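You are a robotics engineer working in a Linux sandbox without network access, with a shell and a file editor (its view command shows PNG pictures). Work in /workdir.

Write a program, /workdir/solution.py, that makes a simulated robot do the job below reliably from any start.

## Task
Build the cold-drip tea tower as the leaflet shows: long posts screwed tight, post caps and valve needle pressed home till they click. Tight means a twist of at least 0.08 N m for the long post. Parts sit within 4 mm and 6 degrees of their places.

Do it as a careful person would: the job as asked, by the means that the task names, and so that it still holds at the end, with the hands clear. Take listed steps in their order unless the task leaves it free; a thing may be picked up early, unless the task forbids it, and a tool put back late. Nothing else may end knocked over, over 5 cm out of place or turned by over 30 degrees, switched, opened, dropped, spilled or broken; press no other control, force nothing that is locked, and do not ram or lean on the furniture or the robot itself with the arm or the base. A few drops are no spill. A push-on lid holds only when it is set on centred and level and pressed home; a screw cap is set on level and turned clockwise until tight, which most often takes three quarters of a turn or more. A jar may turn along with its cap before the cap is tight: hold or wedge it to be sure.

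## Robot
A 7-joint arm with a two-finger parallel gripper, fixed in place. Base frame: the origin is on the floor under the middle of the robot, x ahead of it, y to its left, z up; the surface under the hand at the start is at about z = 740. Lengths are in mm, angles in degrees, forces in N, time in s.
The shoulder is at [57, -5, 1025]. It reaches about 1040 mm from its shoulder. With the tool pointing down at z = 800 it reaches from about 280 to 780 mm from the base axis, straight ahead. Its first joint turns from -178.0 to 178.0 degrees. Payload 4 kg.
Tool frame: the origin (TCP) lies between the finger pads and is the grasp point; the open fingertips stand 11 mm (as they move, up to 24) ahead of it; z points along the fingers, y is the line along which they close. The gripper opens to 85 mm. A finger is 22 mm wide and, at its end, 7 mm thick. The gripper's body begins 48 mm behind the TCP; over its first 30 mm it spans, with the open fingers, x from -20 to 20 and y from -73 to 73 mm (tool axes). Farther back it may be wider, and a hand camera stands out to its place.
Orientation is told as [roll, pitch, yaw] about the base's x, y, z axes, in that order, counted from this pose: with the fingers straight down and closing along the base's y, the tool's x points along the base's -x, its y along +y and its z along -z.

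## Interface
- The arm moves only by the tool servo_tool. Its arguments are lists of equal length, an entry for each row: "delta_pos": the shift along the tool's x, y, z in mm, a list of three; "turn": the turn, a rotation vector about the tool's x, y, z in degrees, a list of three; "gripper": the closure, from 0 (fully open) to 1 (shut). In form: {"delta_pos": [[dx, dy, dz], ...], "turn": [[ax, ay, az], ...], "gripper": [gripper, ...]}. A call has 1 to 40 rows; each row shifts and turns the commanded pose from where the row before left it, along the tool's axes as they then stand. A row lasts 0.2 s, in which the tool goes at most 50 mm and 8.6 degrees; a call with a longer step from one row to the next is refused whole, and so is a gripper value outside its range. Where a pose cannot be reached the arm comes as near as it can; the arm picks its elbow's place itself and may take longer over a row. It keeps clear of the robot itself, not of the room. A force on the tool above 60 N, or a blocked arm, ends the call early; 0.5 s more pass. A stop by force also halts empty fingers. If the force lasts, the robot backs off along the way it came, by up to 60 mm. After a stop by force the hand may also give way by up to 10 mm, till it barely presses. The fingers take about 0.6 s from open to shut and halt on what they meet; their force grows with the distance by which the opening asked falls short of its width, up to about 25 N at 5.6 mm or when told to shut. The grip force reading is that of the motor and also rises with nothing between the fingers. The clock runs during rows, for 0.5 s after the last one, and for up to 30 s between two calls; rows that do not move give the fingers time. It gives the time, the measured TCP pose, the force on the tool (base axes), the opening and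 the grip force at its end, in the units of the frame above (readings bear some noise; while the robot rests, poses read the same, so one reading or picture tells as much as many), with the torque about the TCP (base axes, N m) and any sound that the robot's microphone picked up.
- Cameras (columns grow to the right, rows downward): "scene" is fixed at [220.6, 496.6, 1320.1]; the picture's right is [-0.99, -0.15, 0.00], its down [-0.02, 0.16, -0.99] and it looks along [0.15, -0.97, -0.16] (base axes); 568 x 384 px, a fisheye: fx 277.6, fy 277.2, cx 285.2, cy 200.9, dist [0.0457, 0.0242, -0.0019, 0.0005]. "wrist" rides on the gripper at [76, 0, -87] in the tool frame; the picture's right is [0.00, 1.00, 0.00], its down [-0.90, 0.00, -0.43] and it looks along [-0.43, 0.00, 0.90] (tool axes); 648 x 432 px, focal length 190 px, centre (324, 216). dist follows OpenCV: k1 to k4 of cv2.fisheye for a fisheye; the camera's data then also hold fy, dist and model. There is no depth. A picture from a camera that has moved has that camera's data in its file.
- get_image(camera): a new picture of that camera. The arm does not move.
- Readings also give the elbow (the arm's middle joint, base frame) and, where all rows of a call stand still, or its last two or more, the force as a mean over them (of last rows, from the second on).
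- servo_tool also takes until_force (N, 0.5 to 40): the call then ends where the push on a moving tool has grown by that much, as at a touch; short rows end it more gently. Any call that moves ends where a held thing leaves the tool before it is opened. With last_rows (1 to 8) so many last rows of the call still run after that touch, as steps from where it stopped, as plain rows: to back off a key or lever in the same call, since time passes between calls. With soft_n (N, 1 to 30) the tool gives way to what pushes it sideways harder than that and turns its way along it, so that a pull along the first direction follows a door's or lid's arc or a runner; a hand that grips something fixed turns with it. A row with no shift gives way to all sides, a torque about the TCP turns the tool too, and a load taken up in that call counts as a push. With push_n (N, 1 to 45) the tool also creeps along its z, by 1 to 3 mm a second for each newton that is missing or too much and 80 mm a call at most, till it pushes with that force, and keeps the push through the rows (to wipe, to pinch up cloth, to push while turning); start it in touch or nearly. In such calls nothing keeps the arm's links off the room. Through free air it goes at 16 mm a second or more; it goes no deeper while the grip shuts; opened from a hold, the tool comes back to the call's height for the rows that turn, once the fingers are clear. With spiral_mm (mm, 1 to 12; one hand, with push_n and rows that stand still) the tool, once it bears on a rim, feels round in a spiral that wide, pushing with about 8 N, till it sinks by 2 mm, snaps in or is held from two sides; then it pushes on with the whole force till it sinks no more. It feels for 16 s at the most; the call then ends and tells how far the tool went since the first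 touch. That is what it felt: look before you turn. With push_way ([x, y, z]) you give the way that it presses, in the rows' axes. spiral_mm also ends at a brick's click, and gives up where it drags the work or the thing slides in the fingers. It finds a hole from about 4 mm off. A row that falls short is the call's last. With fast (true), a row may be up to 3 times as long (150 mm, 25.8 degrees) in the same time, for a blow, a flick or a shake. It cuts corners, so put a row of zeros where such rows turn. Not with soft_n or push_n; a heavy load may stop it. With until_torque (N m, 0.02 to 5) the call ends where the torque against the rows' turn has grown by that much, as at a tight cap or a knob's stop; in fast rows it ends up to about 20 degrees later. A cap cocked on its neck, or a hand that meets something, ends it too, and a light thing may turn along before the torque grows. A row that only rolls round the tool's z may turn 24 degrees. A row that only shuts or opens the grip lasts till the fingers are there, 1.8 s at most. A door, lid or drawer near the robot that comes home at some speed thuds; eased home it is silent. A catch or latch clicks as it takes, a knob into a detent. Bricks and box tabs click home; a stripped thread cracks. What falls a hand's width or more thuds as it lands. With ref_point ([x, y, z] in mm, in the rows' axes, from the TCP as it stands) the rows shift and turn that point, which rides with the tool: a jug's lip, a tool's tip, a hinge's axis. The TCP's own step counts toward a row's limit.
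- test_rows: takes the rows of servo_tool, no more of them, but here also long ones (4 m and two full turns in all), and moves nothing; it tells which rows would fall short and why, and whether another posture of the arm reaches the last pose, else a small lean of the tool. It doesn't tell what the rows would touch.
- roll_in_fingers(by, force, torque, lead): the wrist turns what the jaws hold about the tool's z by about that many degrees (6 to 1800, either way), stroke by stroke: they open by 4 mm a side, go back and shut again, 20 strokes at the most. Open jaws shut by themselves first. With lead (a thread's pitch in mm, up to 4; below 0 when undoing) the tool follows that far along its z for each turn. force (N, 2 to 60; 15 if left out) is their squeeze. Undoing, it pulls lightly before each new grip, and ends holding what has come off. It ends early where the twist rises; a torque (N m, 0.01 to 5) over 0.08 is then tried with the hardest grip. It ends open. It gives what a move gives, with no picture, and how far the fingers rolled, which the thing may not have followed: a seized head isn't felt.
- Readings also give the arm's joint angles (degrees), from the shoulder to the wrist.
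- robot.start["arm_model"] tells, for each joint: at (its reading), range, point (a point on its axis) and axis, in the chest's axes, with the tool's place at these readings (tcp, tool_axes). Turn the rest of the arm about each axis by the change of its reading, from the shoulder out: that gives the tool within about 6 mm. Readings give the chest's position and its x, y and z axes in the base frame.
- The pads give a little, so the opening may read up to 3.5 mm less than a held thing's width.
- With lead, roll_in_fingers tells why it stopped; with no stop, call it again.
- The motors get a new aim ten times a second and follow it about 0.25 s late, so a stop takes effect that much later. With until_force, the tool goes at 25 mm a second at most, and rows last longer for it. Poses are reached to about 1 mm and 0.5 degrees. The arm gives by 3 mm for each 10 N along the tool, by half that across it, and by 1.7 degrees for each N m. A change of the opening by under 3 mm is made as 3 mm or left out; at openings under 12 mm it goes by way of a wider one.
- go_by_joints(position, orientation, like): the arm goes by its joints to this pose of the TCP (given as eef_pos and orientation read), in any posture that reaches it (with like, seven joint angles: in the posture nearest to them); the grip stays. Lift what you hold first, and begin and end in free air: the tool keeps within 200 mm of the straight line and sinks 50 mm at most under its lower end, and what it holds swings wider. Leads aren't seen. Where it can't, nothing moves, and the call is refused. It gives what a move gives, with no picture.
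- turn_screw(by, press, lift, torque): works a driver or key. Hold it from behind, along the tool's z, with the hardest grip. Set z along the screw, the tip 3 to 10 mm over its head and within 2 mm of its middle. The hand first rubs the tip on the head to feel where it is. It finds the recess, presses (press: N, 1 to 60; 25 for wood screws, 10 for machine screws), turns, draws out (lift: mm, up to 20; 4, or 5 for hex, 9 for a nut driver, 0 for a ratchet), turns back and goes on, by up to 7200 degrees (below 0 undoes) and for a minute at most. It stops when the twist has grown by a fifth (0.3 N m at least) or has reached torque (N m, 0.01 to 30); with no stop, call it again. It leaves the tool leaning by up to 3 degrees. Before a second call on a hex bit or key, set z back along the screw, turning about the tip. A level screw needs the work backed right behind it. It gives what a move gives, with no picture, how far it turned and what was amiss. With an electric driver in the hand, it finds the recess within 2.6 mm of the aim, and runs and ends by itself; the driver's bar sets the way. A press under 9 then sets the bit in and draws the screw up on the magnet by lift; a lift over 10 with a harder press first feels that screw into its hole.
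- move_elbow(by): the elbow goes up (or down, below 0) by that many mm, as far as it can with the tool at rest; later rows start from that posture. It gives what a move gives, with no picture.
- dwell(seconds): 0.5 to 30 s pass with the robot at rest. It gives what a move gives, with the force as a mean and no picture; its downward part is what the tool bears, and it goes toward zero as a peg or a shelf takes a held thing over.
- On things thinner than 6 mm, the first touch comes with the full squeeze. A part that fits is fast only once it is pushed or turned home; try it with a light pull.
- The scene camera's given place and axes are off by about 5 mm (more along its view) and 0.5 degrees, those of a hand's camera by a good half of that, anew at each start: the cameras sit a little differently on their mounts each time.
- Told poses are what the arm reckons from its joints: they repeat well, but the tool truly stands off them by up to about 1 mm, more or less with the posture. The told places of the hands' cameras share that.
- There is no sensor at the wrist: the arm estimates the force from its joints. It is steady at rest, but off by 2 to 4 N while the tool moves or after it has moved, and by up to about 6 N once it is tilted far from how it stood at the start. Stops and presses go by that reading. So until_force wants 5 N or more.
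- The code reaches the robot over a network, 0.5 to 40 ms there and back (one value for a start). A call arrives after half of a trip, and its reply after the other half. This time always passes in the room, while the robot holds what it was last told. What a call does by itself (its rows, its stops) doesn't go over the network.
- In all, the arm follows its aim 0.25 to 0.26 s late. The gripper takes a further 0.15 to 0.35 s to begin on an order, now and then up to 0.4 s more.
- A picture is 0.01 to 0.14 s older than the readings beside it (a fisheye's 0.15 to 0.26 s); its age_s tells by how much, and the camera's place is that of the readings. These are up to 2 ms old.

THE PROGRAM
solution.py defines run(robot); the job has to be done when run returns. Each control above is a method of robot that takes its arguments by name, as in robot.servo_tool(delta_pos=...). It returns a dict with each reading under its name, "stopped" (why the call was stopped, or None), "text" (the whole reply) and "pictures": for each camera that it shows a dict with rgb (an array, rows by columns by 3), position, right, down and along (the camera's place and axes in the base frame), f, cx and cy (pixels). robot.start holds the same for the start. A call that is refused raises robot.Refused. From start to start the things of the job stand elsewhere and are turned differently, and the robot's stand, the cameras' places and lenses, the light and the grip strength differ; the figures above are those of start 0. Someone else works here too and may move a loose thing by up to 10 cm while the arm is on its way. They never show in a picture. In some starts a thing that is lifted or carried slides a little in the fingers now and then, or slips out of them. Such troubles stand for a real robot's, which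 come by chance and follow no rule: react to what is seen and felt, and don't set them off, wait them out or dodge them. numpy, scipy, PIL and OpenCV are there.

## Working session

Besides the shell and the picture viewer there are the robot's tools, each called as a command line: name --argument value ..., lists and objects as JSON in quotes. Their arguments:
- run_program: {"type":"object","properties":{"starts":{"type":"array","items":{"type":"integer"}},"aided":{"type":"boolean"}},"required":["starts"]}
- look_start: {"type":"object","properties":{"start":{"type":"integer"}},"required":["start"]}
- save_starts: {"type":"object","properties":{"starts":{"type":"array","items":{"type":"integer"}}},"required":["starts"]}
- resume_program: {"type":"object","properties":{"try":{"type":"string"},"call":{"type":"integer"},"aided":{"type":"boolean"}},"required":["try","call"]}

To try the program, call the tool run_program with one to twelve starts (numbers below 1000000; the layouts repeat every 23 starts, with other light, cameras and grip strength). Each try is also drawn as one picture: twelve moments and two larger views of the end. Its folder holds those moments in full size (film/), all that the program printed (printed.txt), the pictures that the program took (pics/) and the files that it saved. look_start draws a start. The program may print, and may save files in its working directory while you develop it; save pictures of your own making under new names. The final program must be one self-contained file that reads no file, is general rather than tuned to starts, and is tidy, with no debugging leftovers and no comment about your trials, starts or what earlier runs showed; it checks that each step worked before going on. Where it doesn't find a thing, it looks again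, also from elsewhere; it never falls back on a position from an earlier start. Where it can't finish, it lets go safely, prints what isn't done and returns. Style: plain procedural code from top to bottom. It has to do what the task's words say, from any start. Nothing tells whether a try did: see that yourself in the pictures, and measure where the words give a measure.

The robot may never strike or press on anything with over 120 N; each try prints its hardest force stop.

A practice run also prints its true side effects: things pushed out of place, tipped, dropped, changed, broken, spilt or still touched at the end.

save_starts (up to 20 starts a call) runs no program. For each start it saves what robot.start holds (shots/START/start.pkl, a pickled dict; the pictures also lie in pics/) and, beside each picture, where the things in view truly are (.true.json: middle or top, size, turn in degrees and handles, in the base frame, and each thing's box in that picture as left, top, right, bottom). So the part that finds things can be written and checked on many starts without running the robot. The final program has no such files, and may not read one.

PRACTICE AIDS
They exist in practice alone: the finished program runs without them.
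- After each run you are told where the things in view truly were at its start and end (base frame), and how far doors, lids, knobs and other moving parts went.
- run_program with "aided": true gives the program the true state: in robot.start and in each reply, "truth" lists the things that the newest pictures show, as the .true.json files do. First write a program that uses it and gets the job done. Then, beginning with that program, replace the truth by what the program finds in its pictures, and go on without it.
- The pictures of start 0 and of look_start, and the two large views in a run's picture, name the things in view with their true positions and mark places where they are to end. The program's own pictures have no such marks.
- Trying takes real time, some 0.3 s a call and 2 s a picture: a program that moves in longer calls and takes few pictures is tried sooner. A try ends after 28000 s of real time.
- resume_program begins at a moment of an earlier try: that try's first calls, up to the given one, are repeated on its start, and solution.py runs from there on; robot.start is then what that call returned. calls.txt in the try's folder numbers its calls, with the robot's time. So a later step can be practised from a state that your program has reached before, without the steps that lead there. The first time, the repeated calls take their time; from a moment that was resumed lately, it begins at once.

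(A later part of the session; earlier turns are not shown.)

```bash
cd /workdir && cat src/a_head.py src/c_move.py
```

```text
"""Builds the cold-drip tea tower in the order of its leaflet.

Every part is known as a stack of round segments. The program finds the parts by colour and
outline in the wrist camera's pictures, measures each held part and its seat in the same picture,
lowers it under a force guard and looks at the result. Lengths are in mm, angles in degrees.
A pose is a 4 x 4 matrix; a part's origin is the middle of its foot and its z is its axis.
"""
import itertools
from functools import cache
from types import SimpleNamespace

import cv2
import numpy as np
from scipy.spatial.transform import Rotation

TABLE = 740.0
RACK_FLOOR, RACK_TOP, HOLDER_FLOOR = TABLE + 6, TABLE + 30, TABLE + 8
UP = np.array([0.0, 0.0, 1.0])
POST_CIRCLE = 66.0
POST_PLACES = [(POST_CIRCLE * np.cos(a), POST_CIRCLE * np.sin(a)) for a in np.radians([90, 210, 330])]


def segment(z0, z1, r0, r1=None, bore=0.0, at=(0.0, 0.0)):
    """A round piece from height z0 (radius r0) to z1 (radius r1); without a radius it is a hole."""
    return SimpleNamespace(z0=z0, z1=z1, r0=r0, r1=r0 if r1 is None else r1, bore=bore, at=np.array(at))


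def post(shoulder, top):
    return [segment(0, shoulder, 7.94), segment(shoulder, top - 2.3, 3.95), segment(top - 2.3, top, 3.95, 2.5)]


def plug(spigot, radius, bore):
    return [segment(0, 7.2, spigot), segment(7.2, 15.9, radius), segment(15.9, 17, radius, radius - 1, bore)]


SHAPES = {
    'base': [segment(3, 23.3, 94.5), segment(24, 29, 43, bore=39.9), segment(24, 24, 0, bore=39.9)]
            + [segment(24, 34.7, 2.7, at=place) for place in POST_PLACES],
    'ring': [segment(0, 15, 80, bore=26), segment(0, 0, 0, bore=26)]
            + [segment(0, 15, 0, bore=4.4, at=place) for place in POST_PLACES],
    'long post': post(134, 162),
    'short post': post(66, 91),
    'needle': [segment(0, 4, 2.3, 3.95), segment(4, 116, 3.95), segment(116, 118, 3.95, 2.9)],
    'carafe': [segment(0, 31, 38), segment(31, 56, 38, 24), segment(56, 78, 24, bore=20.4)],
    'leaf glass': [segment(0, 9.5, 6.8), segment(9.5, 54, 24.8), segment(54, 72, 29.7, bore=21.5)],
    'water glass': [segment(0, 9.5, 6.8), segment(9.5, 40, 24.8), segment(40, 94, 29.7, bore=26)],
    'funnel': [segment(0, 7.2, 19.4), segment(7.2, 16.7, 26.85), segment(7.7, 7.7, 0, bore=4.8)],
    'spreader': plug(20.5, 28.6, 8.8),
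    'lid': plug(24.8, 30.05, 8.35),
    'filter': [segment(0, 4, 18.5, 20.7), segment(4, 72, 3.9), segment(72, 74, 3.9, 2.5)],
    'ice grid': [segment(0, 4, 23, 25.1), segment(4, 64.7, 7.4), segment(64.7, 66, 7.4, 6.5, bore=4.4)],
    'cap': [segment(0, 12, 9.5), segment(12, 15.5, 9.5, 8.6), segment(15.5, 18.5, 8.6, 6.4), segment(18.5, 20.5, 6.4, 3)],
}
SHAPES['base marks'] = SHAPES['base'][3:]
SHAPES['ring marks'] = [segment(15, 15, 0, bore=4.4, at=place) for place in POST_PLACES]
RACKED = ('long post', 'short post', 'needle')
DISCS = ('funnel', 'spreader', 'lid')
SPOUTED = ('leaf glass', 'water glass')
GLASSES = ('carafe', *SPOUTED)
SNUG = ('long post', 'short post', 'ring', 'cap')

state = SimpleNamespace()


# ---------------------------------------------------------------- geometry

def pose_of(position=(0, 0, 0), rotation=np.eye(3)):
    pose = np.eye(4)
    pose[:3, :3], pose[:3, 3] = rotation, position
    return pose


def turn_by(vector):
    return Rotation.from_rotvec(np.asarray(vector, float), degrees=True).as_matrix()


def turn_of(rotation):
    return Rotation.from_matrix(rotation).as_rotvec(degrees=True)


def standing(x, y, z=TABLE, yaw=0.0):
    return pose_of((x, y, z), turn_by([0, 0, yaw]))


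def carried(pose, points):
    return np.asarray(points, float) @ pose[:3, :3].T + pose[:3, 3]


def shifted(pose, shift):
    return pose_of(shift) @ pose


def nudged(pose, step, frame):
    """The pose moved by step: a shift along the frame's axes and a turn about them."""
    return frame @ pose_of(step[:3], turn_by(step[3:])) @ np.linalg.inv(frame) @ pose


def unit(vectors):
    return vectors / (np.linalg.norm(vectors, axis=-1, keepdims=True) + 1e-12)


def lean_of(pose):
    return np.degrees(np.arccos(np.clip(pose[2, 2], -1, 1)))


def yaw_of(pose):
    return np.degrees(np.arctan2(pose[1, 0], pose[0, 0]))


def wrapped(angle, period=360.0):
    return (angle + period / 2) % period - period / 2


def finger_reach(opening):
    """How far the fingertips stand ahead of the TCP."""
    return min(24.5, np.sqrt(57.15 ** 2 - (opening / 2 - 5.2) ** 2) - 32.3)


# ---------------------------------------------------------------- room for the arm

SHOULDER = np.array([60.0, 0.0, 1024.8])
UPPER_ARM, FOREARM, HAND = 420.8, 314.3, 309.5
DOWN = np.diag([1.0, -1.0, -1.0])
UNTURNED = np.diag([-1.0, 1.0, -1.0])
CORNERS = np.array([(x, y, z) for x in (-1, 1) for y in (-1, 1) for z in (-1, 1)])
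MOUNT = pose_of([76.35, 0, -86.0], np.array([[0, 1, 0], [-0.9026, 0, -0.4305], [-0.4305, 0, 0.9026]]).T)


class Trouble(Exception):
    """A step did not go as planned."""


def bearing(point):
    return np.degrees(np.arctan2(point[1], point[0] - SHOULDER[0]))


def facing(point, turn=0.0, tilt=0.0):
    """The tool's axes over a point: turn 0 has the camera on the far side, tilt leans the fingers toward it."""
    return turn_by([0, 0, bearing(point) + turn]) @ DOWN @ turn_by([0, tilt, 0])


def arm_terms(tool):
    """A tool pose as bearing, radius, height, turn of the wrist and lean; these blend into smooth paths."""
    point = tool[:3, 3]
    rotation = turn_by([0, 0, -bearing(point)]) @ tool[:3, :3] @ DOWN
    lean = unit(np.cross(UP, rotation[:, 2])) * np.degrees(np.arccos(np.clip(rotation[2, 2], -1, 1)))
    turn = yaw_of(turn_by(-lean) @ rotation)
    return np.r_[bearing(point), np.linalg.norm((point - SHOULDER)[:2]), point[2], turn, lean[:2]]


def tools_from(terms):
    terms = np.atleast_2d(terms)
    about = turn_by(terms[:, :1] * UP)
    tools = np.tile(np.eye(4), (len(terms), 1, 1))
    tools[:, :3, :3] = about @ turn_by(np.c_[terms[:, 4:], 0 * terms[:, 0]]) @ turn_by(terms[:, 3:4] * UP) @ DOWN
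    tools[:, :3, 3] = about[:, :, 0] * terms[:, 1:2] + [SHOULDER[0], 0, 0] + terms[:, 2:3] * UP
    return tools


def arm_for(tools):
    """For each tool pose, with the elbow up: elbow, wrist, joint angles, and how much reach is to spare.

    Reach counts as used up also where the wrist gets nearly straight, since the arm then loses its sideways aim.
    """
    wrist = tools[:, :3, 3] - HAND * tools[:, :3, 2]
    x, y, z = (wrist - SHOULDER).T
    far = np.linalg.norm(wrist - SHOULDER, axis=1)
    upper = np.arctan2(np.hypot(x, y), z) - np.arccos(np.clip((UPPER_ARM ** 2 - FOREARM ** 2 + far ** 2) / (2 * far * UPPER_ARM), -1, 1))
    bend = np.arccos(np.clip((far ** 2 - UPPER_ARM ** 2 - FOREARM ** 2) / (2 * UPPER_ARM * FOREARM), -1, 1))
    forearm = Rotation.from_euler('ZY', np.c_[np.arctan2(y, x), upper + bend]).as_matrix()
    hand = forearm.transpose(0, 2, 1) @ tools[:, :3, :3]
    joints = np.degrees(np.c_[np.arctan2(y, x), upper, 0 * x, bend, -np.arctan2(hand[:, 1, 2], hand[:, 0, 2]),
                              np.arccos(np.clip(hand[:, 2, 2], -1, 1)), np.arctan2(hand[:, 2, 1], hand[:, 2, 0])])
    straight = np.minimum(joints[:, 5] - 15, np.hypot(joints[:, 1], joints[:, 5]) - 30)
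    spare = np.min([far - 255, 724 - far, 3 * (112 - joints[:, 5]), 3 * straight, 120 - abs(joints[:, 4]), 4 * (joints[:, 1] + 2)], axis=0)
    return SimpleNamespace(elbow=wrist - FOREARM * forearm[:, :, 2], wrist=wrist, joints=joints, spare=spare)


def box_points(low, high, gap):
    grid = np.stack(np.meshgrid(*[np.linspace(a, b, int((b - a) / gap) + 2) for a, b in zip(low, high)]), -1).reshape(-1, 3)
    return grid[(np.isclose(grid, low) | np.isclose(grid, high)).any(1)]


@cache
def shape_points(name, gap=8.0):
    points = []
    for piece in SHAPES[name]:
        for z in np.linspace(piece.z0, piece.z1, int((piece.z1 - piece.z0) / gap) + 2 if piece.r0 else 0):
            radius = np.interp(z, [piece.z0, piece.z1], [piece.r0, piece.r1])
            angle = np.linspace(0, 2 * np.pi, int(2 * np.pi * radius / gap) + 6, endpoint=False)
            points.append(np.c_[piece.at + radius * np.c_[np.cos(angle), np.sin(angle)], z + 0 * angle])
    return np.concatenate(points)


@cache
def hand_points(opening, gap=9.0):
    """Points all over the hand and its camera, in the tool's frame."""
    boxes = list(gripper_boxes(opening)) + [((57, -17, -120), (102, 17, -79)), ((30, -9, -128), (70, 9, -97)),
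                                            ((-61, -19, -122), (-28, 19, -79)), ((30, -47, -172), (85, 47, -140))]
    return np.concatenate([box_points(low, high, gap if high[2] > -85 else 1.6 * gap) for low, high in boxes])


def distance_to_shape(shape, points):
    x, y, z = np.moveaxis(points, -1, 0)
    nearest = np.full(z.shape, np.inf)
    for piece in shape:
        if piece.r0:
            radius = np.hypot(x - piece.at[0], y - piece.at[1])
            side = radius - np.interp(z, [piece.z0, piece.z1], [piece.r0, piece.r1])
            side = np.maximum(side, piece.bore - radius) if piece.bore else side
            height = np.maximum(piece.z0 - z, z - piece.z1)
            nearest = np.minimum(nearest, np.hypot(np.maximum(side, 0), np.maximum(height, 0)) + np.minimum(np.maximum(side, height), 0))
    return nearest


def distance_to(thing, points):
    local = (points - thing.pose[:3, 3]) @ thing.pose[:3, :3]
    if thing.name not in SHAPES:
        beyond = abs(local) - thing.half_size
        return np.linalg.norm(np.maximum(beyond, 0), axis=-1) + np.minimum(beyond.max(-1), 0)
    return distance_to_shape(SHAPES[thing.name], local)


def bounds_of(thing):
    points = carried(thing.pose, shape_points(thing.name) if thing.name in SHAPES else CORNERS * thing.half_size)
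    return points.min(0), points.max(0)


def room(tools, points, obstacles, enough=30.0):
    """The free room round the arm, and round the points that ride on the tool, at each of the tool's poses."""
    arm = arm_for(tools)
    ends = np.stack([np.tile(SHOULDER, (len(tools), 1)), arm.elbow, arm.wrist, tools[:, :3, 3] - 170 * tools[:, :3, 2]], 1)
    along = np.linspace(0, 1, 12)[:, None]
    clouds = [((1 - along) * ends[:, k, None] + along * ends[:, k + 1, None], thickness) for k, thickness in enumerate((65, 60, 47))]
    clouds.append((points @ tools[:, :3, :3].transpose(0, 2, 1) + tools[:, None, :3, 3], 0))
    bounds = np.array([bounds_of(thing) for thing in obstacles]).reshape(-1, 2, 3)
    free = np.full(len(tools), enough)
    for cloud, thickness in clouds:
        axes = np.ascontiguousarray(cloud.reshape(-1, 3).T)
        lows, highs = bounds[:, 0] - enough - thickness, bounds[:, 1] + enough + thickness
        for k in np.flatnonzero(((lows < axes.max(1)) & (highs > axes.min(1))).all(1)):
            near = np.flatnonzero(((axes > lows[k, :, None]) & (axes < highs[k, :, None])).all(0))
            np.minimum.at(free, near // cloud.shape[1], distance_to(obstacles[k], axes[:, near].T) - thickness)
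    return free


def missing():
    counts = {name: count - sum(thing.name == name for thing in state.things) for name, count in KIT.items()}
    return {name: count for name, count in counts.items() if count > 0}


def safe_height():
    """The height over which the hand clears all loose parts, also a missing one that stands on something."""
    return TABLE + max([112] + [height_of(name) + 35 for name in missing()])


def obstacles_but(*spared):
    return [thing for thing in state.things + state.fixtures
            if thing is not state.held and not any(thing is other for other in spared)]


def blend(first, last, step=25.0):
    """Tool poses on the way between two sets of arm terms, about a step apart."""
    change = abs(last - first)
    length = max(np.linalg.norm([np.radians(change[0]) * max(first[1], last[1]), *change[1:3]]),
                 5.6 * (abs(last[0] + last[3] - first[0] - first[3]) + np.linalg.norm(change[4:])))
    return tools_from(np.linspace(first, last, int(length / step) + 2)[1:])


def raised(terms, height):
    """The terms at another height, drawn in or pushed out as far as the reach asks."""
    options = np.tile(terms, (61, 1))
    options[:, 1] += np.r_[0, np.outer(np.arange(5, 155, 5), [-1, 1]).ravel()]
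    options[:, 2] = height
    return options[np.argmax(arm_for(tools_from(options)).spare > 0)]


def riding_points():
    """Points all over the hand and its load, in the tool's frame."""
    points = hand_points(state.opening, 14.0)
    return np.r_[points, carried(state.in_hand, shape_points(state.held.name, 12.0))] if state.held else points


def plan_route(start, goal):
    """Up, across and down, no higher than it takes to keep the hand and its load well clear."""
    points, obstacles = riding_points(), obstacles_but() + state.maybe_there
    ends = room(tools_from([start, goal]), points, obstacles)
    least_spare = min(-8, arm_for(tools_from(start)).spare[0] - 3)

    def clear(first, last, wanted):
        tools = blend(first, last)
        return arm_for(tools).spare.min() > least_spare and room(tools, points, obstacles).min() >= wanted

    def high(terms):
        return carried(tools_from(terms)[0], points)[:, 2].min() > safe_height() - 4

    def straight_up(terms, wanted):
        stops = [terms]
        for height in np.arange(terms[2] + 30, 1280, 30):
            higher = raised(terms, height)
            if not clear(stops[-1], higher, wanted):
                break
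            stops.append(higher)
        return stops

    def aslant(terms, wanted):
        random = np.random.default_rng(0)
        options = terms + random.uniform([-16, -150, 30, 0, 0, 0], [16, 150, 280, 0, 0, 0], (80, 6))
        options[:, 4:] *= random.uniform(0, 1, (80, 1))
        return list(itertools.islice((option for option in options if high(option) and clear(terms, option, wanted)), 6))

    for wanted, straight in ((25, True), (12, True), (12, False), (4, True), (4, False)):
        stops = []
        for terms, free in zip((start, goal), ends):
            least = min(wanted, free - 1.5)
            above = straight_up(terms, least)[int(free < wanted):] + ([] if straight else aslant(terms, least))
            stops.append(list(filter(high, above)))
        pairs = [(a, b) for a in stops[0] for b in stops[1] if abs(a[2] - b[2]) <= 15 or a is stops[0][0] or b is stops[1][0] or not straight]
        for first, last in sorted(pairs, key=lambda pair: pair[0][2] + pair[1][2])[:150]:
            if clear(first, last, wanted):
                return [start, first, last, goal]
    raise Trouble('there is no clear way for the arm')


# ---------------------------------------------------------------- moving

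def take(reply):
    state.reply = reply
    rotation = Rotation.from_euler('xyz', reply['orientation'], degrees=True).as_matrix() @ UNTURNED
    state.tool = pose_of(reply['eef_pos'], rotation)
    state.opening = reply['gripper_width']
    state.clicks += any('heard' in line and 'snap' in line for line in reply['text'].splitlines())
    heard(reply)  # dev
    return reply


def held_pose():
    return state.tool @ state.in_hand


def let_go_of():
    part = state.held
    part.pose, state.held = held_pose(), None
    return part


def forget(thing):
    """Marks a thing as missing; the search for it will begin where it was last."""
    state.things = [other for other in state.things if other is not thing]
    state.last_seen = thing.pose


def check_hold(width):
    """Checks that the fingers still hold the part at the width that they had; a post may have slid down to its pin."""
    part = state.held
    if 'left the tool' in (state.reply['stopped'] or '') or state.opening < 3:
        forget(let_go_of())
        raise Trouble(f'the {part.name} slipped out of the fingers')
    if state.opening < width - 4:
        tips = carried(np.linalg.inv(state.in_hand), finger_reach(width) * UP)[2]
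        slides = [piece.z0 + 2 - tips for piece in SHAPES[part.name] if piece.z0 > tips and 2 * piece.r0 < state.opening + 3]
        state.in_hand = state.in_hand @ pose_of(-min(slides, default=0) * UP)
        note('NOTE slid to', state.opening)


def follow(tools, settle=0, **guard):
    """Takes the tool through the poses, one row each. Tells whether it got to the end without a stop."""
    tools = np.array([state.tool, *tools] + [tools[-1]] * settle)
    steps = np.linalg.inv(tools[:-1]) @ tools[1:]
    for first in range(0, len(steps), 40):
        rows, width = steps[first:first + 40], state.opening
        reply = take(state.robot.servo_tool(delta_pos=rows[:, :3, 3].tolist(), turn=turn_of(rows[:, :3, :3]).tolist(),
                                            gripper=[state.closure] * len(rows), **guard))
        if state.held:
            check_hold(width)
        if reply['stopped']:
            return False
    return True


def line_to(goal, step):
    shift, turn = goal[:3, 3] - state.tool[:3, 3], turn_of(goal[:3, :3] @ state.tool[:3, :3].T)
    count = int(max(np.linalg.norm(shift) / step, np.linalg.norm(turn) / min(8, step))) + 1
    return [pose_of(state.tool[:3, 3] + part * shift, turn_by(part * turn) @ state.tool[:3, :3])
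            for part in np.linspace(0, 1, count + 1)[1:]]


def follow_far(tools, **guard):
    """Follows a long way. The elbow is put up where it swings so far aside that it comes low or a joint might swing over."""
    nearly_straight = arm_for(np.array(tools)).joints[:, 5].min() < 33
    rows = 5 if nearly_straight else 7 if min(lean_of(tool) for tool in tools) < 150 else len(tools)
    for first in range(0, len(tools), rows):
        if not follow(tools[first:first + rows], settle=1, **guard):
            return False
        aside = arm_for(state.tool[None]).elbow[0] - state.reply['elbow']
        joints = state.reply['joint angles']
        allowed = 40 if joints[5] < 26 else 100 if state.reply['elbow'][2] < 1230 or abs(joints[2]) > 45 else np.inf
        if np.linalg.norm(aside) > allowed:
            take(state.robot.move_elbow(by=aside[2] + 10))
            note('  elbow', aside, arm_for(state.tool[None]).elbow[0] - state.reply['elbow'], joints, state.reply['joint angles'])
    return True


def go_through(tools):
    """Moves through free air."""
    if not follow_far(tools):
        raise Trouble('the arm was stopped: ' + state.reply['stopped'])
    if np.linalg.norm((state.tool - tools[-1])[:3, 3]) > 20:
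        raise Trouble('the arm fell short of its goal')


def move(goal, step=20.0):
    go_through(line_to(goal, step))


def move_by(shift, step=20.0):
    move(shifted(state.tool, shift), step)


def feel_to(goal, force=6.0, step=1.5):
    """Moves slowly toward the goal till the tool meets something. Tells whether it did."""
    return not follow(line_to(goal, step), until_force=force)


def go_by_joints(tool, like=None):
    """Goes to the pose in a posture like the given one, or else in the posture that all plans assume."""
    orientation = Rotation.from_matrix(tool[:3, :3] @ UNTURNED).as_euler('xyz', degrees=True)
    like = like or arm_for(tool[None]).joints[0].tolist()
    take(state.robot.go_by_joints(position=tool[:3, 3].tolist(), orientation=orientation.tolist(), like=like))
    if state.held:
        check_hold(state.opening)


def route_to(goal):
    """The tool's poses along a clear way to the goal."""
    start = arm_terms(state.tool)
    last_joint = state.reply['joint angles'][6]
    start[3] = last_joint + wrapped(start[3] - last_joint)
    stops = plan_route(start, arm_terms(goal))
    return [tool for first, last in zip(stops, stops[1:]) if first is not last
            for tool in blend(first, last, 30.0 if state.held else 44.0)]


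def untwist_arm():
    """Brings back a shoulder or wrist that has swung over to its other side.

    High up, with the upper arm upright and the hand almost in line with the forearm, both turn round within little room.
    """
    note('UNTWIST', state.reply['joint angles'])
    drawn_in, ahead, bent_down, bent_up = tools_from([[bearing(state.tool[:3, 3]), 400, 1200, 0, 0, 0], [0, 400, 1200, 0, 0, 0],
                                                      [0, 620, 1240, 0, 0, -63], [0, 645, 1400, 0, 0, -95]])
    follow(route_to(drawn_in)[:40])
    try:
        for tool in (drawn_in, bent_down):
            go_by_joints(tool, state.reply['joint angles'])
        tool, bend = (bent_down, 15) if state.reply['joint angles'][5] > 0 else (bent_up, -15)
        go_by_joints(tool, [0, 5, 0, 96, 0, bend, 0])
    except state.robot.Refused as refusal:
        print('Trouble:', refusal)
    move(ahead)


def travel(goal, opening=None):
    """Goes to the goal by a clear way, and there opens the fingers if asked."""
    if state.reply['joint angles'][1] < -8 or state.reply['joint angles'][5] < 0:
        untwist_arm()
    go_through(route_to(goal))
    if opening:
        set_opening(opening)


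def set_opening(opening):
    state.closure = float(np.clip(1 - opening / 85, 0, 1))
    follow([state.tool])


def look():
    """A picture from the wrist; the camera's place also tells the tool's more finely than the readings do."""
    view = view_of(state.robot.get_image(camera='wrist')['pictures']['wrist'], None, state.opening)
    view.tool = state.tool = view.told @ np.linalg.inv(MOUNT)
    return view


def box(name, pose, half_size):
    return SimpleNamespace(name=name, pose=pose, half_size=np.array(half_size, float))


def begin(robot):
    state.robot, state.mount, state.closure = robot, np.zeros(7), 0.0
    state.things, state.held, state.clicks, state.done, state.setbacks = [], None, 0, 0, 0
    state.first_views, state.maybe_there = [], []
    state.fixtures = [box('table', pose_of([600, 0, TABLE - 50]), [2000, 2000, 50])]
    take(robot.start)


def straighten_arm():
    """Brings the arm into the posture that all plans assume: elbow up and last joint in the middle of its range."""
    move_by([0, 0, max(1050 - state.tool[2, 3], 0)])
    take(state.robot.move_elbow(by=300))
    go_by_joints(tools_from(raised(arm_terms(state.tool) * [1, 1, 1, 0, 0, 0], 1050))[0])
```

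```bash
cd /workdir && cat src/g_work.py
```

```text
# ---------------------------------------------------------------- taking a part

def grip_on(part, way):
    return part.pose @ standing(0, 0, 0, way.spin) @ np.linalg.inv(way.hold)


def take_hold(part, way):
    """Comes down over the part, looking twice, and shuts the fingers on it."""
    def give_up(reason):
        set_opening(way.opening)
        move(shifted(grip_on(part, way), [0, 0, way.rise]), 10.0)
        forget(part)
        raise Trouble(reason)

    travel(shifted(grip_on(part, way), [0, 0, way.rise]), way.opening)
    view = look()
    before = part.pose  # dev
    pose, alike = settle([view], part.name, part.pose, 4, covers_of(part))
    gone = [thing for thing in gone_from(view, part.pose[:3, 3]) if thing is not part] + [part] * (not shows(alike, 0.3))
    if gone:
        note('gone', [thing.name for thing in gone], alike)
        for thing in gone:
            forget(thing)
        raise Trouble(f'the {gone[0].name} is not where it was')
    part.pose = pose
    note('  hover', (pose - before)[:3, 3], alike)
    move(shifted(grip_on(part, way), [0, 0, way.rise - 8]))
    if not follow_far(line_to(grip_on(part, way), 5.0), until_force=9):
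        if (state.tool - grip_on(part, way))[2, 3] > 2.5:
            give_up('the fingers met something')
        move_by([0, 0, 0.8])
        part.pose = pose = shifted(pose, [0, 0, (state.tool - grip_on(part, way))[2, 3]])
    on_side = 10 < lean_of(pose) < 170
    spread = [1.5, 1.5, 0, 0, 0, 1.5 if on_side or part.name == 'ring' else 0]
    pose, share = fit([look()], part.name, pose, spread, pose_of(state.tool[:3, 3]) if on_side else None, covers_of(part))
    note('  close', (pose - part.pose)[:3, 3], share, 'off', step_between(state.tool, grip_on(part, way), state.tool))
    if not shows(share, 0.22):
        give_up(f'the {part.name} is not where it was')
    part.pose = pose
    if abs(state.tool - grip_on(part, way))[:3, 3].max() > 0.7:
        move_by((grip_on(part, way) - state.tool)[:3, 3])
    tips = carried(state.tool, [[x, 0, finger_reach(0)] for x in (-11, 11)])[:, 2].min()
    if GRIPS[part.name][1] < 10 and tips < TABLE + 4.5:  # a thin rod holds only if the fingertips reach down to the table
        feel_to(shifted(state.tool, [0, 0, TABLE - 1.5 - tips]), 5, 0.5)
        note('  felt', tips - TABLE, state.reply['eef_pos'], state.reply['wrist_force'], bool(state.reply['stopped']))
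    set_opening(0)
    note('  width', state.opening)
    if not -4 < state.opening - GRIPS[part.name][1] < (6 if part.name == 'cap' else 2):
        give_up('the fingers missed the ' + part.name)
    found = np.linalg.inv(state.tool) @ part.pose @ standing(0, 0, 0, way.spin)
    pads = pose_of([0, 0, finger_reach(state.opening)])
    step = step_between(way.hold, found, pads) * [1, 0, 1, 0, 1, 0]  # the pads centre the part and set it straight
    state.held, state.in_hand = part, nudged(way.hold, step, pads)
    note('  in hand', step)


def measure_in_hand(view, jammed=False):
    """Finds how the held part sits between the pads; it may have slid down or swung there, or been pushed up in a jam."""
    name, expected = state.held.name, held_pose()
    pads = state.tool @ pose_of([0, 0, finger_reach(state.opening) - 4])
    ring = name == 'ring'
    down = -state.tool[2, :3] * [1, 0, 1]

    def doubt(steps):
        slide = steps[..., :3] @ down / max(down @ down, 0.1)
        swing = np.minimum(abs(steps[..., 4]) * (0.008 if jammed or lean_of(state.held.pose) > 15 else 0.03), 0.12 + 0.004 * abs(slide))
        aside = np.linalg.norm(steps[..., :3] - slide[..., None] * down, axis=-1)
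        return 0.012 * aside + 0.001 * abs(slide) + 0.03 * np.maximum(-slide - 1, 0) * (not jammed) + swing

    starts = []
    for slide in np.arange(-6 if jammed else 0, min(31, height_of(name) - GRIPS[name][0] * (lean_of(state.held.pose) < 15)), 6):
        steps = grid_steps({0: span(2, 1), 2: span(3, 0.5) + slide, 4: span(15, 0.75)})
        steps[:, :3] = steps[:, :1] * [1, 0, 0] + steps[:, 2:3] * down
        middle = nudged(np.eye(4), np.r_[slide * down, 0, 0, 0], pads)
        moves = moves_in(pads, steps)
        scores = outline_scores([view], name, middle @ expected, moves @ np.linalg.inv(middle)) - doubt(steps)
        starts.append((scores.max(), moves[scores.argmax()] @ expected))
    fits = [fit([view], name, expected, [0.4, 0.3 + ring, 0.4, 0.3 if ring else 0.15, 0.3, 0.7 if ring else 0], pads, windows=(2, 1.5, 1, 1))]
    fits += [fit([view], name, expected, [0.8, 0.4 + ring, 10, 0.7 if ring else 0.2, 2, 4 if ring else 0], pads, windows=(1.5, 1, 1), first=start)
             for _, start in sorted(starts, key=lambda pair: -pair[0])[:2]]
    merits = [share - doubt(step_between(expected, pose, pads)) - 0.05 * (k > 0) for k, (pose, share) in enumerate(fits)]
    pose, share = fits[int(np.argmax(merits))]
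    k = 1 + int(np.argmax(merits[1:]))  # dev
    note('  held', step_between(expected, fits[0][0], pads), fits[0][1], 'free', step_between(expected, fits[k][0], pads), fits[k][1])
    if np.argmax(merits): note('    SLID')  # dev
    state.in_hand = np.linalg.inv(state.tool) @ pose
    return share


# ---------------------------------------------------------------- setting a part in its seat

# The aims that are tried in turn, as shifts along and across the fingers and as turns; they spread after setbacks.
ASIDES = [(0, 0, 0), (0, 0, 0), (1.2, 0, 0), (-1.2, 0, 0), (0, 1, 0), (0, -1, 0), (0, 0, 1), (0, 0, -1)]


def tower():
    return [thing for thing in state.things if thing.built]


def shift_tower(step, frame):
    for part in tower():
        part.pose = nudged(part.pose, step, frame)


def measure_tower(view, parts, height, spread=1.5, windows=(3, 2, 1.5, 1, 1)):
    """Corrects the tower's place and turn, as they appear at the height, by some of its parts. Tells whether they showed."""
    frame = pose_of([*state.base.pose[:2, 3], height])
    step, share = fit_together([view], [(part.name, part.pose) for part in parts], np.array([spread, spread, 0.8, 0.2, 0.2, 0.5]),
                               frame, covers_near(frame[:3, 3]), windows)
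    note('  tower', step, share)
    if shows(share, 0.4):
        shift_tower(step * [1, 1, 0, 0, 0, 1], frame)
    return shows(share, 0.4)


def find_tower():
    """Looks for the base anew; what is built on it has gone along with it, and the posts tell its turn."""
    base = state.base
    for pictures in (lambda: look_round(base.pose[:3, 3]), sweep):
        views = pictures()
        for found in find_parts(views, {'base': 1}, area_round(base.pose[:3, 3], 260), least=0.3):
            note('tower found', P6(found.pose), P6(base.pose))
            shift_tower(np.r_[(found.pose - base.pose)[:2, 3], 0, 0, 0, 0], np.eye(4))
            marks = [('base marks', base.pose)] + [(part.name, part.pose) for part in tower() if part.name in ('long post', 'short post')]
            frame = pose_of(base.pose[:3, 3])
            shift_tower(max(grid_steps({5: span(60, 1.5)}), key=lambda step: sum(
                outline_scores(views, name, nudged(pose, step, frame), np.eye(4)[None])[0] for name, pose in marks)), frame)
            note('tower turned', P6(base.pose))
            return
    raise Trouble('the base is not in sight')


def planned_seat(step):
    x, y = (0, 0) if step.place is None else POST_PLACES[step.place]
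    base = state.base.pose
    return standing(*carried(base, [x, y, step.height]), yaw_of(base))


def bearer_of(step):
    return min((part for part in tower() if part.name == step.bearer), key=lambda part: np.linalg.norm((part.pose - planned_seat(step))[:3, 3]))


def seat_of(step):
    """Where the step's part is to end; a glass that bears it has some play."""
    seat, bearer = planned_seat(step), bearer_of(step)
    if bearer.name in GLASSES:
        seat[:2, 3] = bearer.pose[:2, 3]
    return seat


def measure_glass(view, glass):
    """Finds where a built glass stands within its play; it keeps near its known place unless another fits clearly better."""
    covers, on_axis = covers_of(glass), standing(*state.base.pose[:2, 3], glass.pose[2, 3])
    other, _ = search([view], glass.name, on_axis, {0: span(2.5, 0.5), 1: span(2.5, 0.5)}, covers=covers)
    near, far = (fit([view], glass.name, start, [0.4, 0.4, 0, 0, 0, 0], covers=covers, windows=(1.5, 1, 1)) for start in (glass.pose, other))
    pose, share = far if far[1] > near[1] + 0.05 else near
    note('  bearer', (near[0] - glass.pose)[:2, 3], near[1], (far[0] - glass.pose)[:2, 3], far[1], 'FAR' * (pose is far[0]))
    if share > 0.35:
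        glass.pose = pose


def measure_seat(view, step):
    """Measures the tower by the parts near the seat, then a ring's posts or a bearing glass alone. Tells whether it showed."""
    rim = seat_of(step)[:3, 3] + step.depth * UP
    parts = sorted(tower(), key=lambda part: distance_to(part, rim[None])[0])
    if not measure_tower(view, parts[:6] + [part for part in parts[6:] if part.name in ('base', 'ring')], rim[2]):
        return False
    bearer = bearer_of(step)
    if step.name == 'ring':
        measure_tower(view, [part for part in parts if part.name == step.bearer], rim[2], 0.6, (1.5, 1, 1))
    elif bearer.name in GLASSES:
        measure_glass(view, bearer)
    return True


def sight_seat(step, part, hold):
    """Measures a seat that the held part will hide: with the empty hand, from the very pose in which it will come back."""
    for _ in range(3):
        _, spin = plan_leave(step.name, seat_of(step), hold, step.over, obstacles_but(part))
        travel(seat_of(step) @ standing(0, 0, step.over, spin) @ np.linalg.inv(hold))
        if measure_seat(look(), step):
            return
        find_tower()
    raise Trouble('the tower cannot be measured')


def tool_for(seat, above=0.0):
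    return shifted(seat, [0, 0, above]) @ np.linalg.inv(state.in_hand)


def turn_at(seat, over, short):
    """The held part's turn about its axis that leaves the hand most room at the seat, or else a little short of it."""
    for above in np.arange(0, short + 0.1, 2.5):
        merit, spin = plan_leave(state.held.name, shifted(seat, above * UP), state.in_hand, over, obstacles_but(), margin=-1.5)
        if merit > -np.inf:
            return standing(0, 0, 0, spin)
    raise Trouble(f'the hand has no room to set the {state.held.name} down')


def lower(seat, depth):
    """Lowers the held part under a force guard, slowly where it passes the rim at the depth over its seat.

    The aim is corrected on the way, by ever less, since each reading has its scatter. Tells how far short it stopped.
    """
    for above, step, gain in ((depth + 11, 4, 1), (depth + 7, 4, 0.5), (depth + 3, 4, 0.33), (depth - 4, 1, 0), (5, 2.5, 0), (-5, 1, 0)):
        foot = pose_of(held_pose()[:3, 3])
        way = step_between(held_pose(), shifted(seat, above * UP), foot) * [gain, gain, 1, gain, gain, gain]
        if way[2] < -1 and feel_to(nudged(state.tool, way, foot), 6, step):
            break
        if gain == 0.33: note('    at', above, step_between(tool_for(seat, above), state.tool, pose_of(held_pose()[:3, 3])))  # dev
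    short = held_pose()[2, 3] - seat[2, 3]
    note('    short', short, (held_pose() - seat)[:2, 3], state.reply['wrist_force'], state.reply['torque'])
    return short


def line_up(step, turn, jammed):
    """Looks and moves till the held part hangs upright over its seat. Gives its turn about its axis."""
    for _ in range(5):
        view, before = look(), state.in_hand
        if not shows(measure_in_hand(view, jammed), 0.2):
            raise Trouble(f'the {step.name} does not sit well in the fingers')
        found = step.hidden or measure_seat(view, step)
        if not found:
            find_tower()
        if not found or abs(step_between(before, state.in_hand, before)).max() > 2:
            turn = turn_at(seat_of(step), step.over, step.left)
        goal = tool_for(seat_of(step) @ turn, step.over)
        off = abs(step_between(state.tool, goal, state.tool))
        if off[3:].max() > 20 or off[:3].max() > 25:
            travel(goal)
        elif off[3:].max() > 0.55 or off[:3].max() > 4:
            move(goal)
        if found and off[3:].max() < 1.5 and off[:3].max() < 4:
            return turn
    raise Trouble(f'the {step.name} cannot be lined up')


def set_in(step):
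    """Brings the held part over its seat and lowers it in; where it meets the rim, it looks again and aims anew."""
    turn = turn_at(seat_of(step), step.over, step.left)
    travel(tool_for(seat_of(step) @ turn, step.over))
    for attempt, (x, y, yaw) in enumerate(ASIDES[:8 if step.name == 'ring' else 6]):
        turn = line_up(step, turn, attempt > 0)
        aside = turn_by([0, 0, yaw_of(state.tool) + 45 * state.setbacks]) @ [x, y, 0] * (1 + state.setbacks % 3 / 2)
        aim = shifted(seat_of(step) @ turn @ standing(0, 0, 0, yaw), aside)
        if -4 < lower(aim, step.depth) < step.left + 2:
            return
        move_by([0, 0, 4], 2.0)
        move_by([0, 0, seat_of(step)[2, 3] + step.over - held_pose()[2, 3]], 10.0)
    raise Trouble(f'the {step.name} does not go into its seat')


def centre_in_seat(step):
    """Draws the held part to the tower's axis, since its play and that of the glass under it would add up."""
    off = (planned_seat(step) - held_pose())[:3, 3] * [1, 1, 0]
    if np.linalg.norm(off) > 1:
        move_by(off, 0.5)
        note('  centred', off, (planned_seat(step) - held_pose())[:2, 3], state.reply['wrist_force'])


def release():
    part = let_go_of()
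    set_opening(max(GRIPS[part.name][1] + 8, state.opening + 6))
    return part


def draw_back(part):
    rise = rise_over(part.name, part.pose, np.linalg.inv(state.tool) @ part.pose)
    move_by([0, 0, 10], 5.0)
    move_by([0, 0, rise - 10])


def set_down(spot):
    """Puts the held part on the table or into the hole that it came from."""
    depth = 3 + (RACK_TOP - RACK_FLOOR) * (state.held.name in RACKED and lean_of(spot) < 15)
    spot = spot @ turn_at(spot, depth + 16, 10)
    travel(tool_for(spot, depth + 16))
    measure_in_hand(look(), True)
    for x, y, _ in ASIDES[1:6] if depth > 3 else ASIDES[:1]:
        move(tool_for(spot, depth + 16), 5.0)
        short = lower(shifted(spot, [x, y, 0]), depth)
        if short < 12:
            break
    part = release()
    draw_back(part)
    part.pose = shifted(spot, (part.pose - spot)[:3, 3] * [1, 1, 0])
    if abs(short) > 3.5 or part.name == 'cap' or min(abs(lean_of(spot) - tilt) for tilt in (0, *RESTS[part.name])) > 1:
        forget(part)


def screw_tight():
    for _ in range(4):
        reply = take(state.robot.roll_in_fingers(by=1500, force=30, torque=0.15, lead=1.0))
        note('  roll', reply['eef_pos'], reply['stopped'], reply['text'].split('\n')[-4:])
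        state.closure = 1 - state.opening / 85
        if reply['stopped'] and 'torque asked' in reply['stopped']:
            return
    raise Trouble('the post does not get tight')


def press(way, force):
    """Pushes down by the way or up to the force, then takes the load off again."""
    feel_to(shifted(state.tool, [0, 0, -way]), force, 0.7)
    note('  pressed', state.reply['eef_pos'], state.reply['wrist_force'], state.clicks)
    for _ in range(3):
        if state.reply['wrist_force'][2] > 7:
            move_by([0, 0, 0.2 * state.reply['wrist_force'][2]], 3.0)
    note('  eased', state.reply['eef_pos'], state.reply['wrist_force'], state.clicks)


def press_with_fingertips(part, force):
    top = carried(part.pose, [0, 0, height_of(part.name)])
    set_opening(0)
    goal = pose_of(top + (finger_reach(0) + 12) * UP, facing(top, arm_terms(state.tool)[3]))
    travel(goal)
    if feel_to(shifted(state.tool, [0, 0, -22])):
        press(20, force)
    move_by([0, 0, 25], 8.0)


def check_seated(part, step):
    """Looks whether the part sits in its seat, in doubt from all sides; if so, it counts as built."""
    left = part.pose = standing(*part.pose[:2, 3], seat_of(step)[2, 3], yaw_of(part.pose))
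    spread = [0.8, 0.8, 0, 0, 0, float(part.name == 'ring')]
    for least in (0.45, 0.35):
        views = [look()] if least > 0.4 else look_round(middle_of(part.name, left))
        for view in views:
            measure_seat(view, step)
        starts = left, shifted(left, (seat_of(step) - left)[:3, 3])
        pose, share = max((fit(views, part.name, start, spread, covers=covers_of(part), windows=(2, 1.5, 1, 1)) for start in starts), key=lambda pair: pair[1])
        note('  seated', (pose - left)[:2, 3], share, 'off seat', (pose - seat_of(step))[:2, 3])
        if shows(share, least) and np.linalg.norm((pose - seat_of(step))[:2, 3]) < 3.8:
            part.pose, part.built = seat_of(step) if part.name in SNUG else pose, True
            return
    forget(part)
    raise Trouble(f'the {part.name} does not sit in its seat')
```

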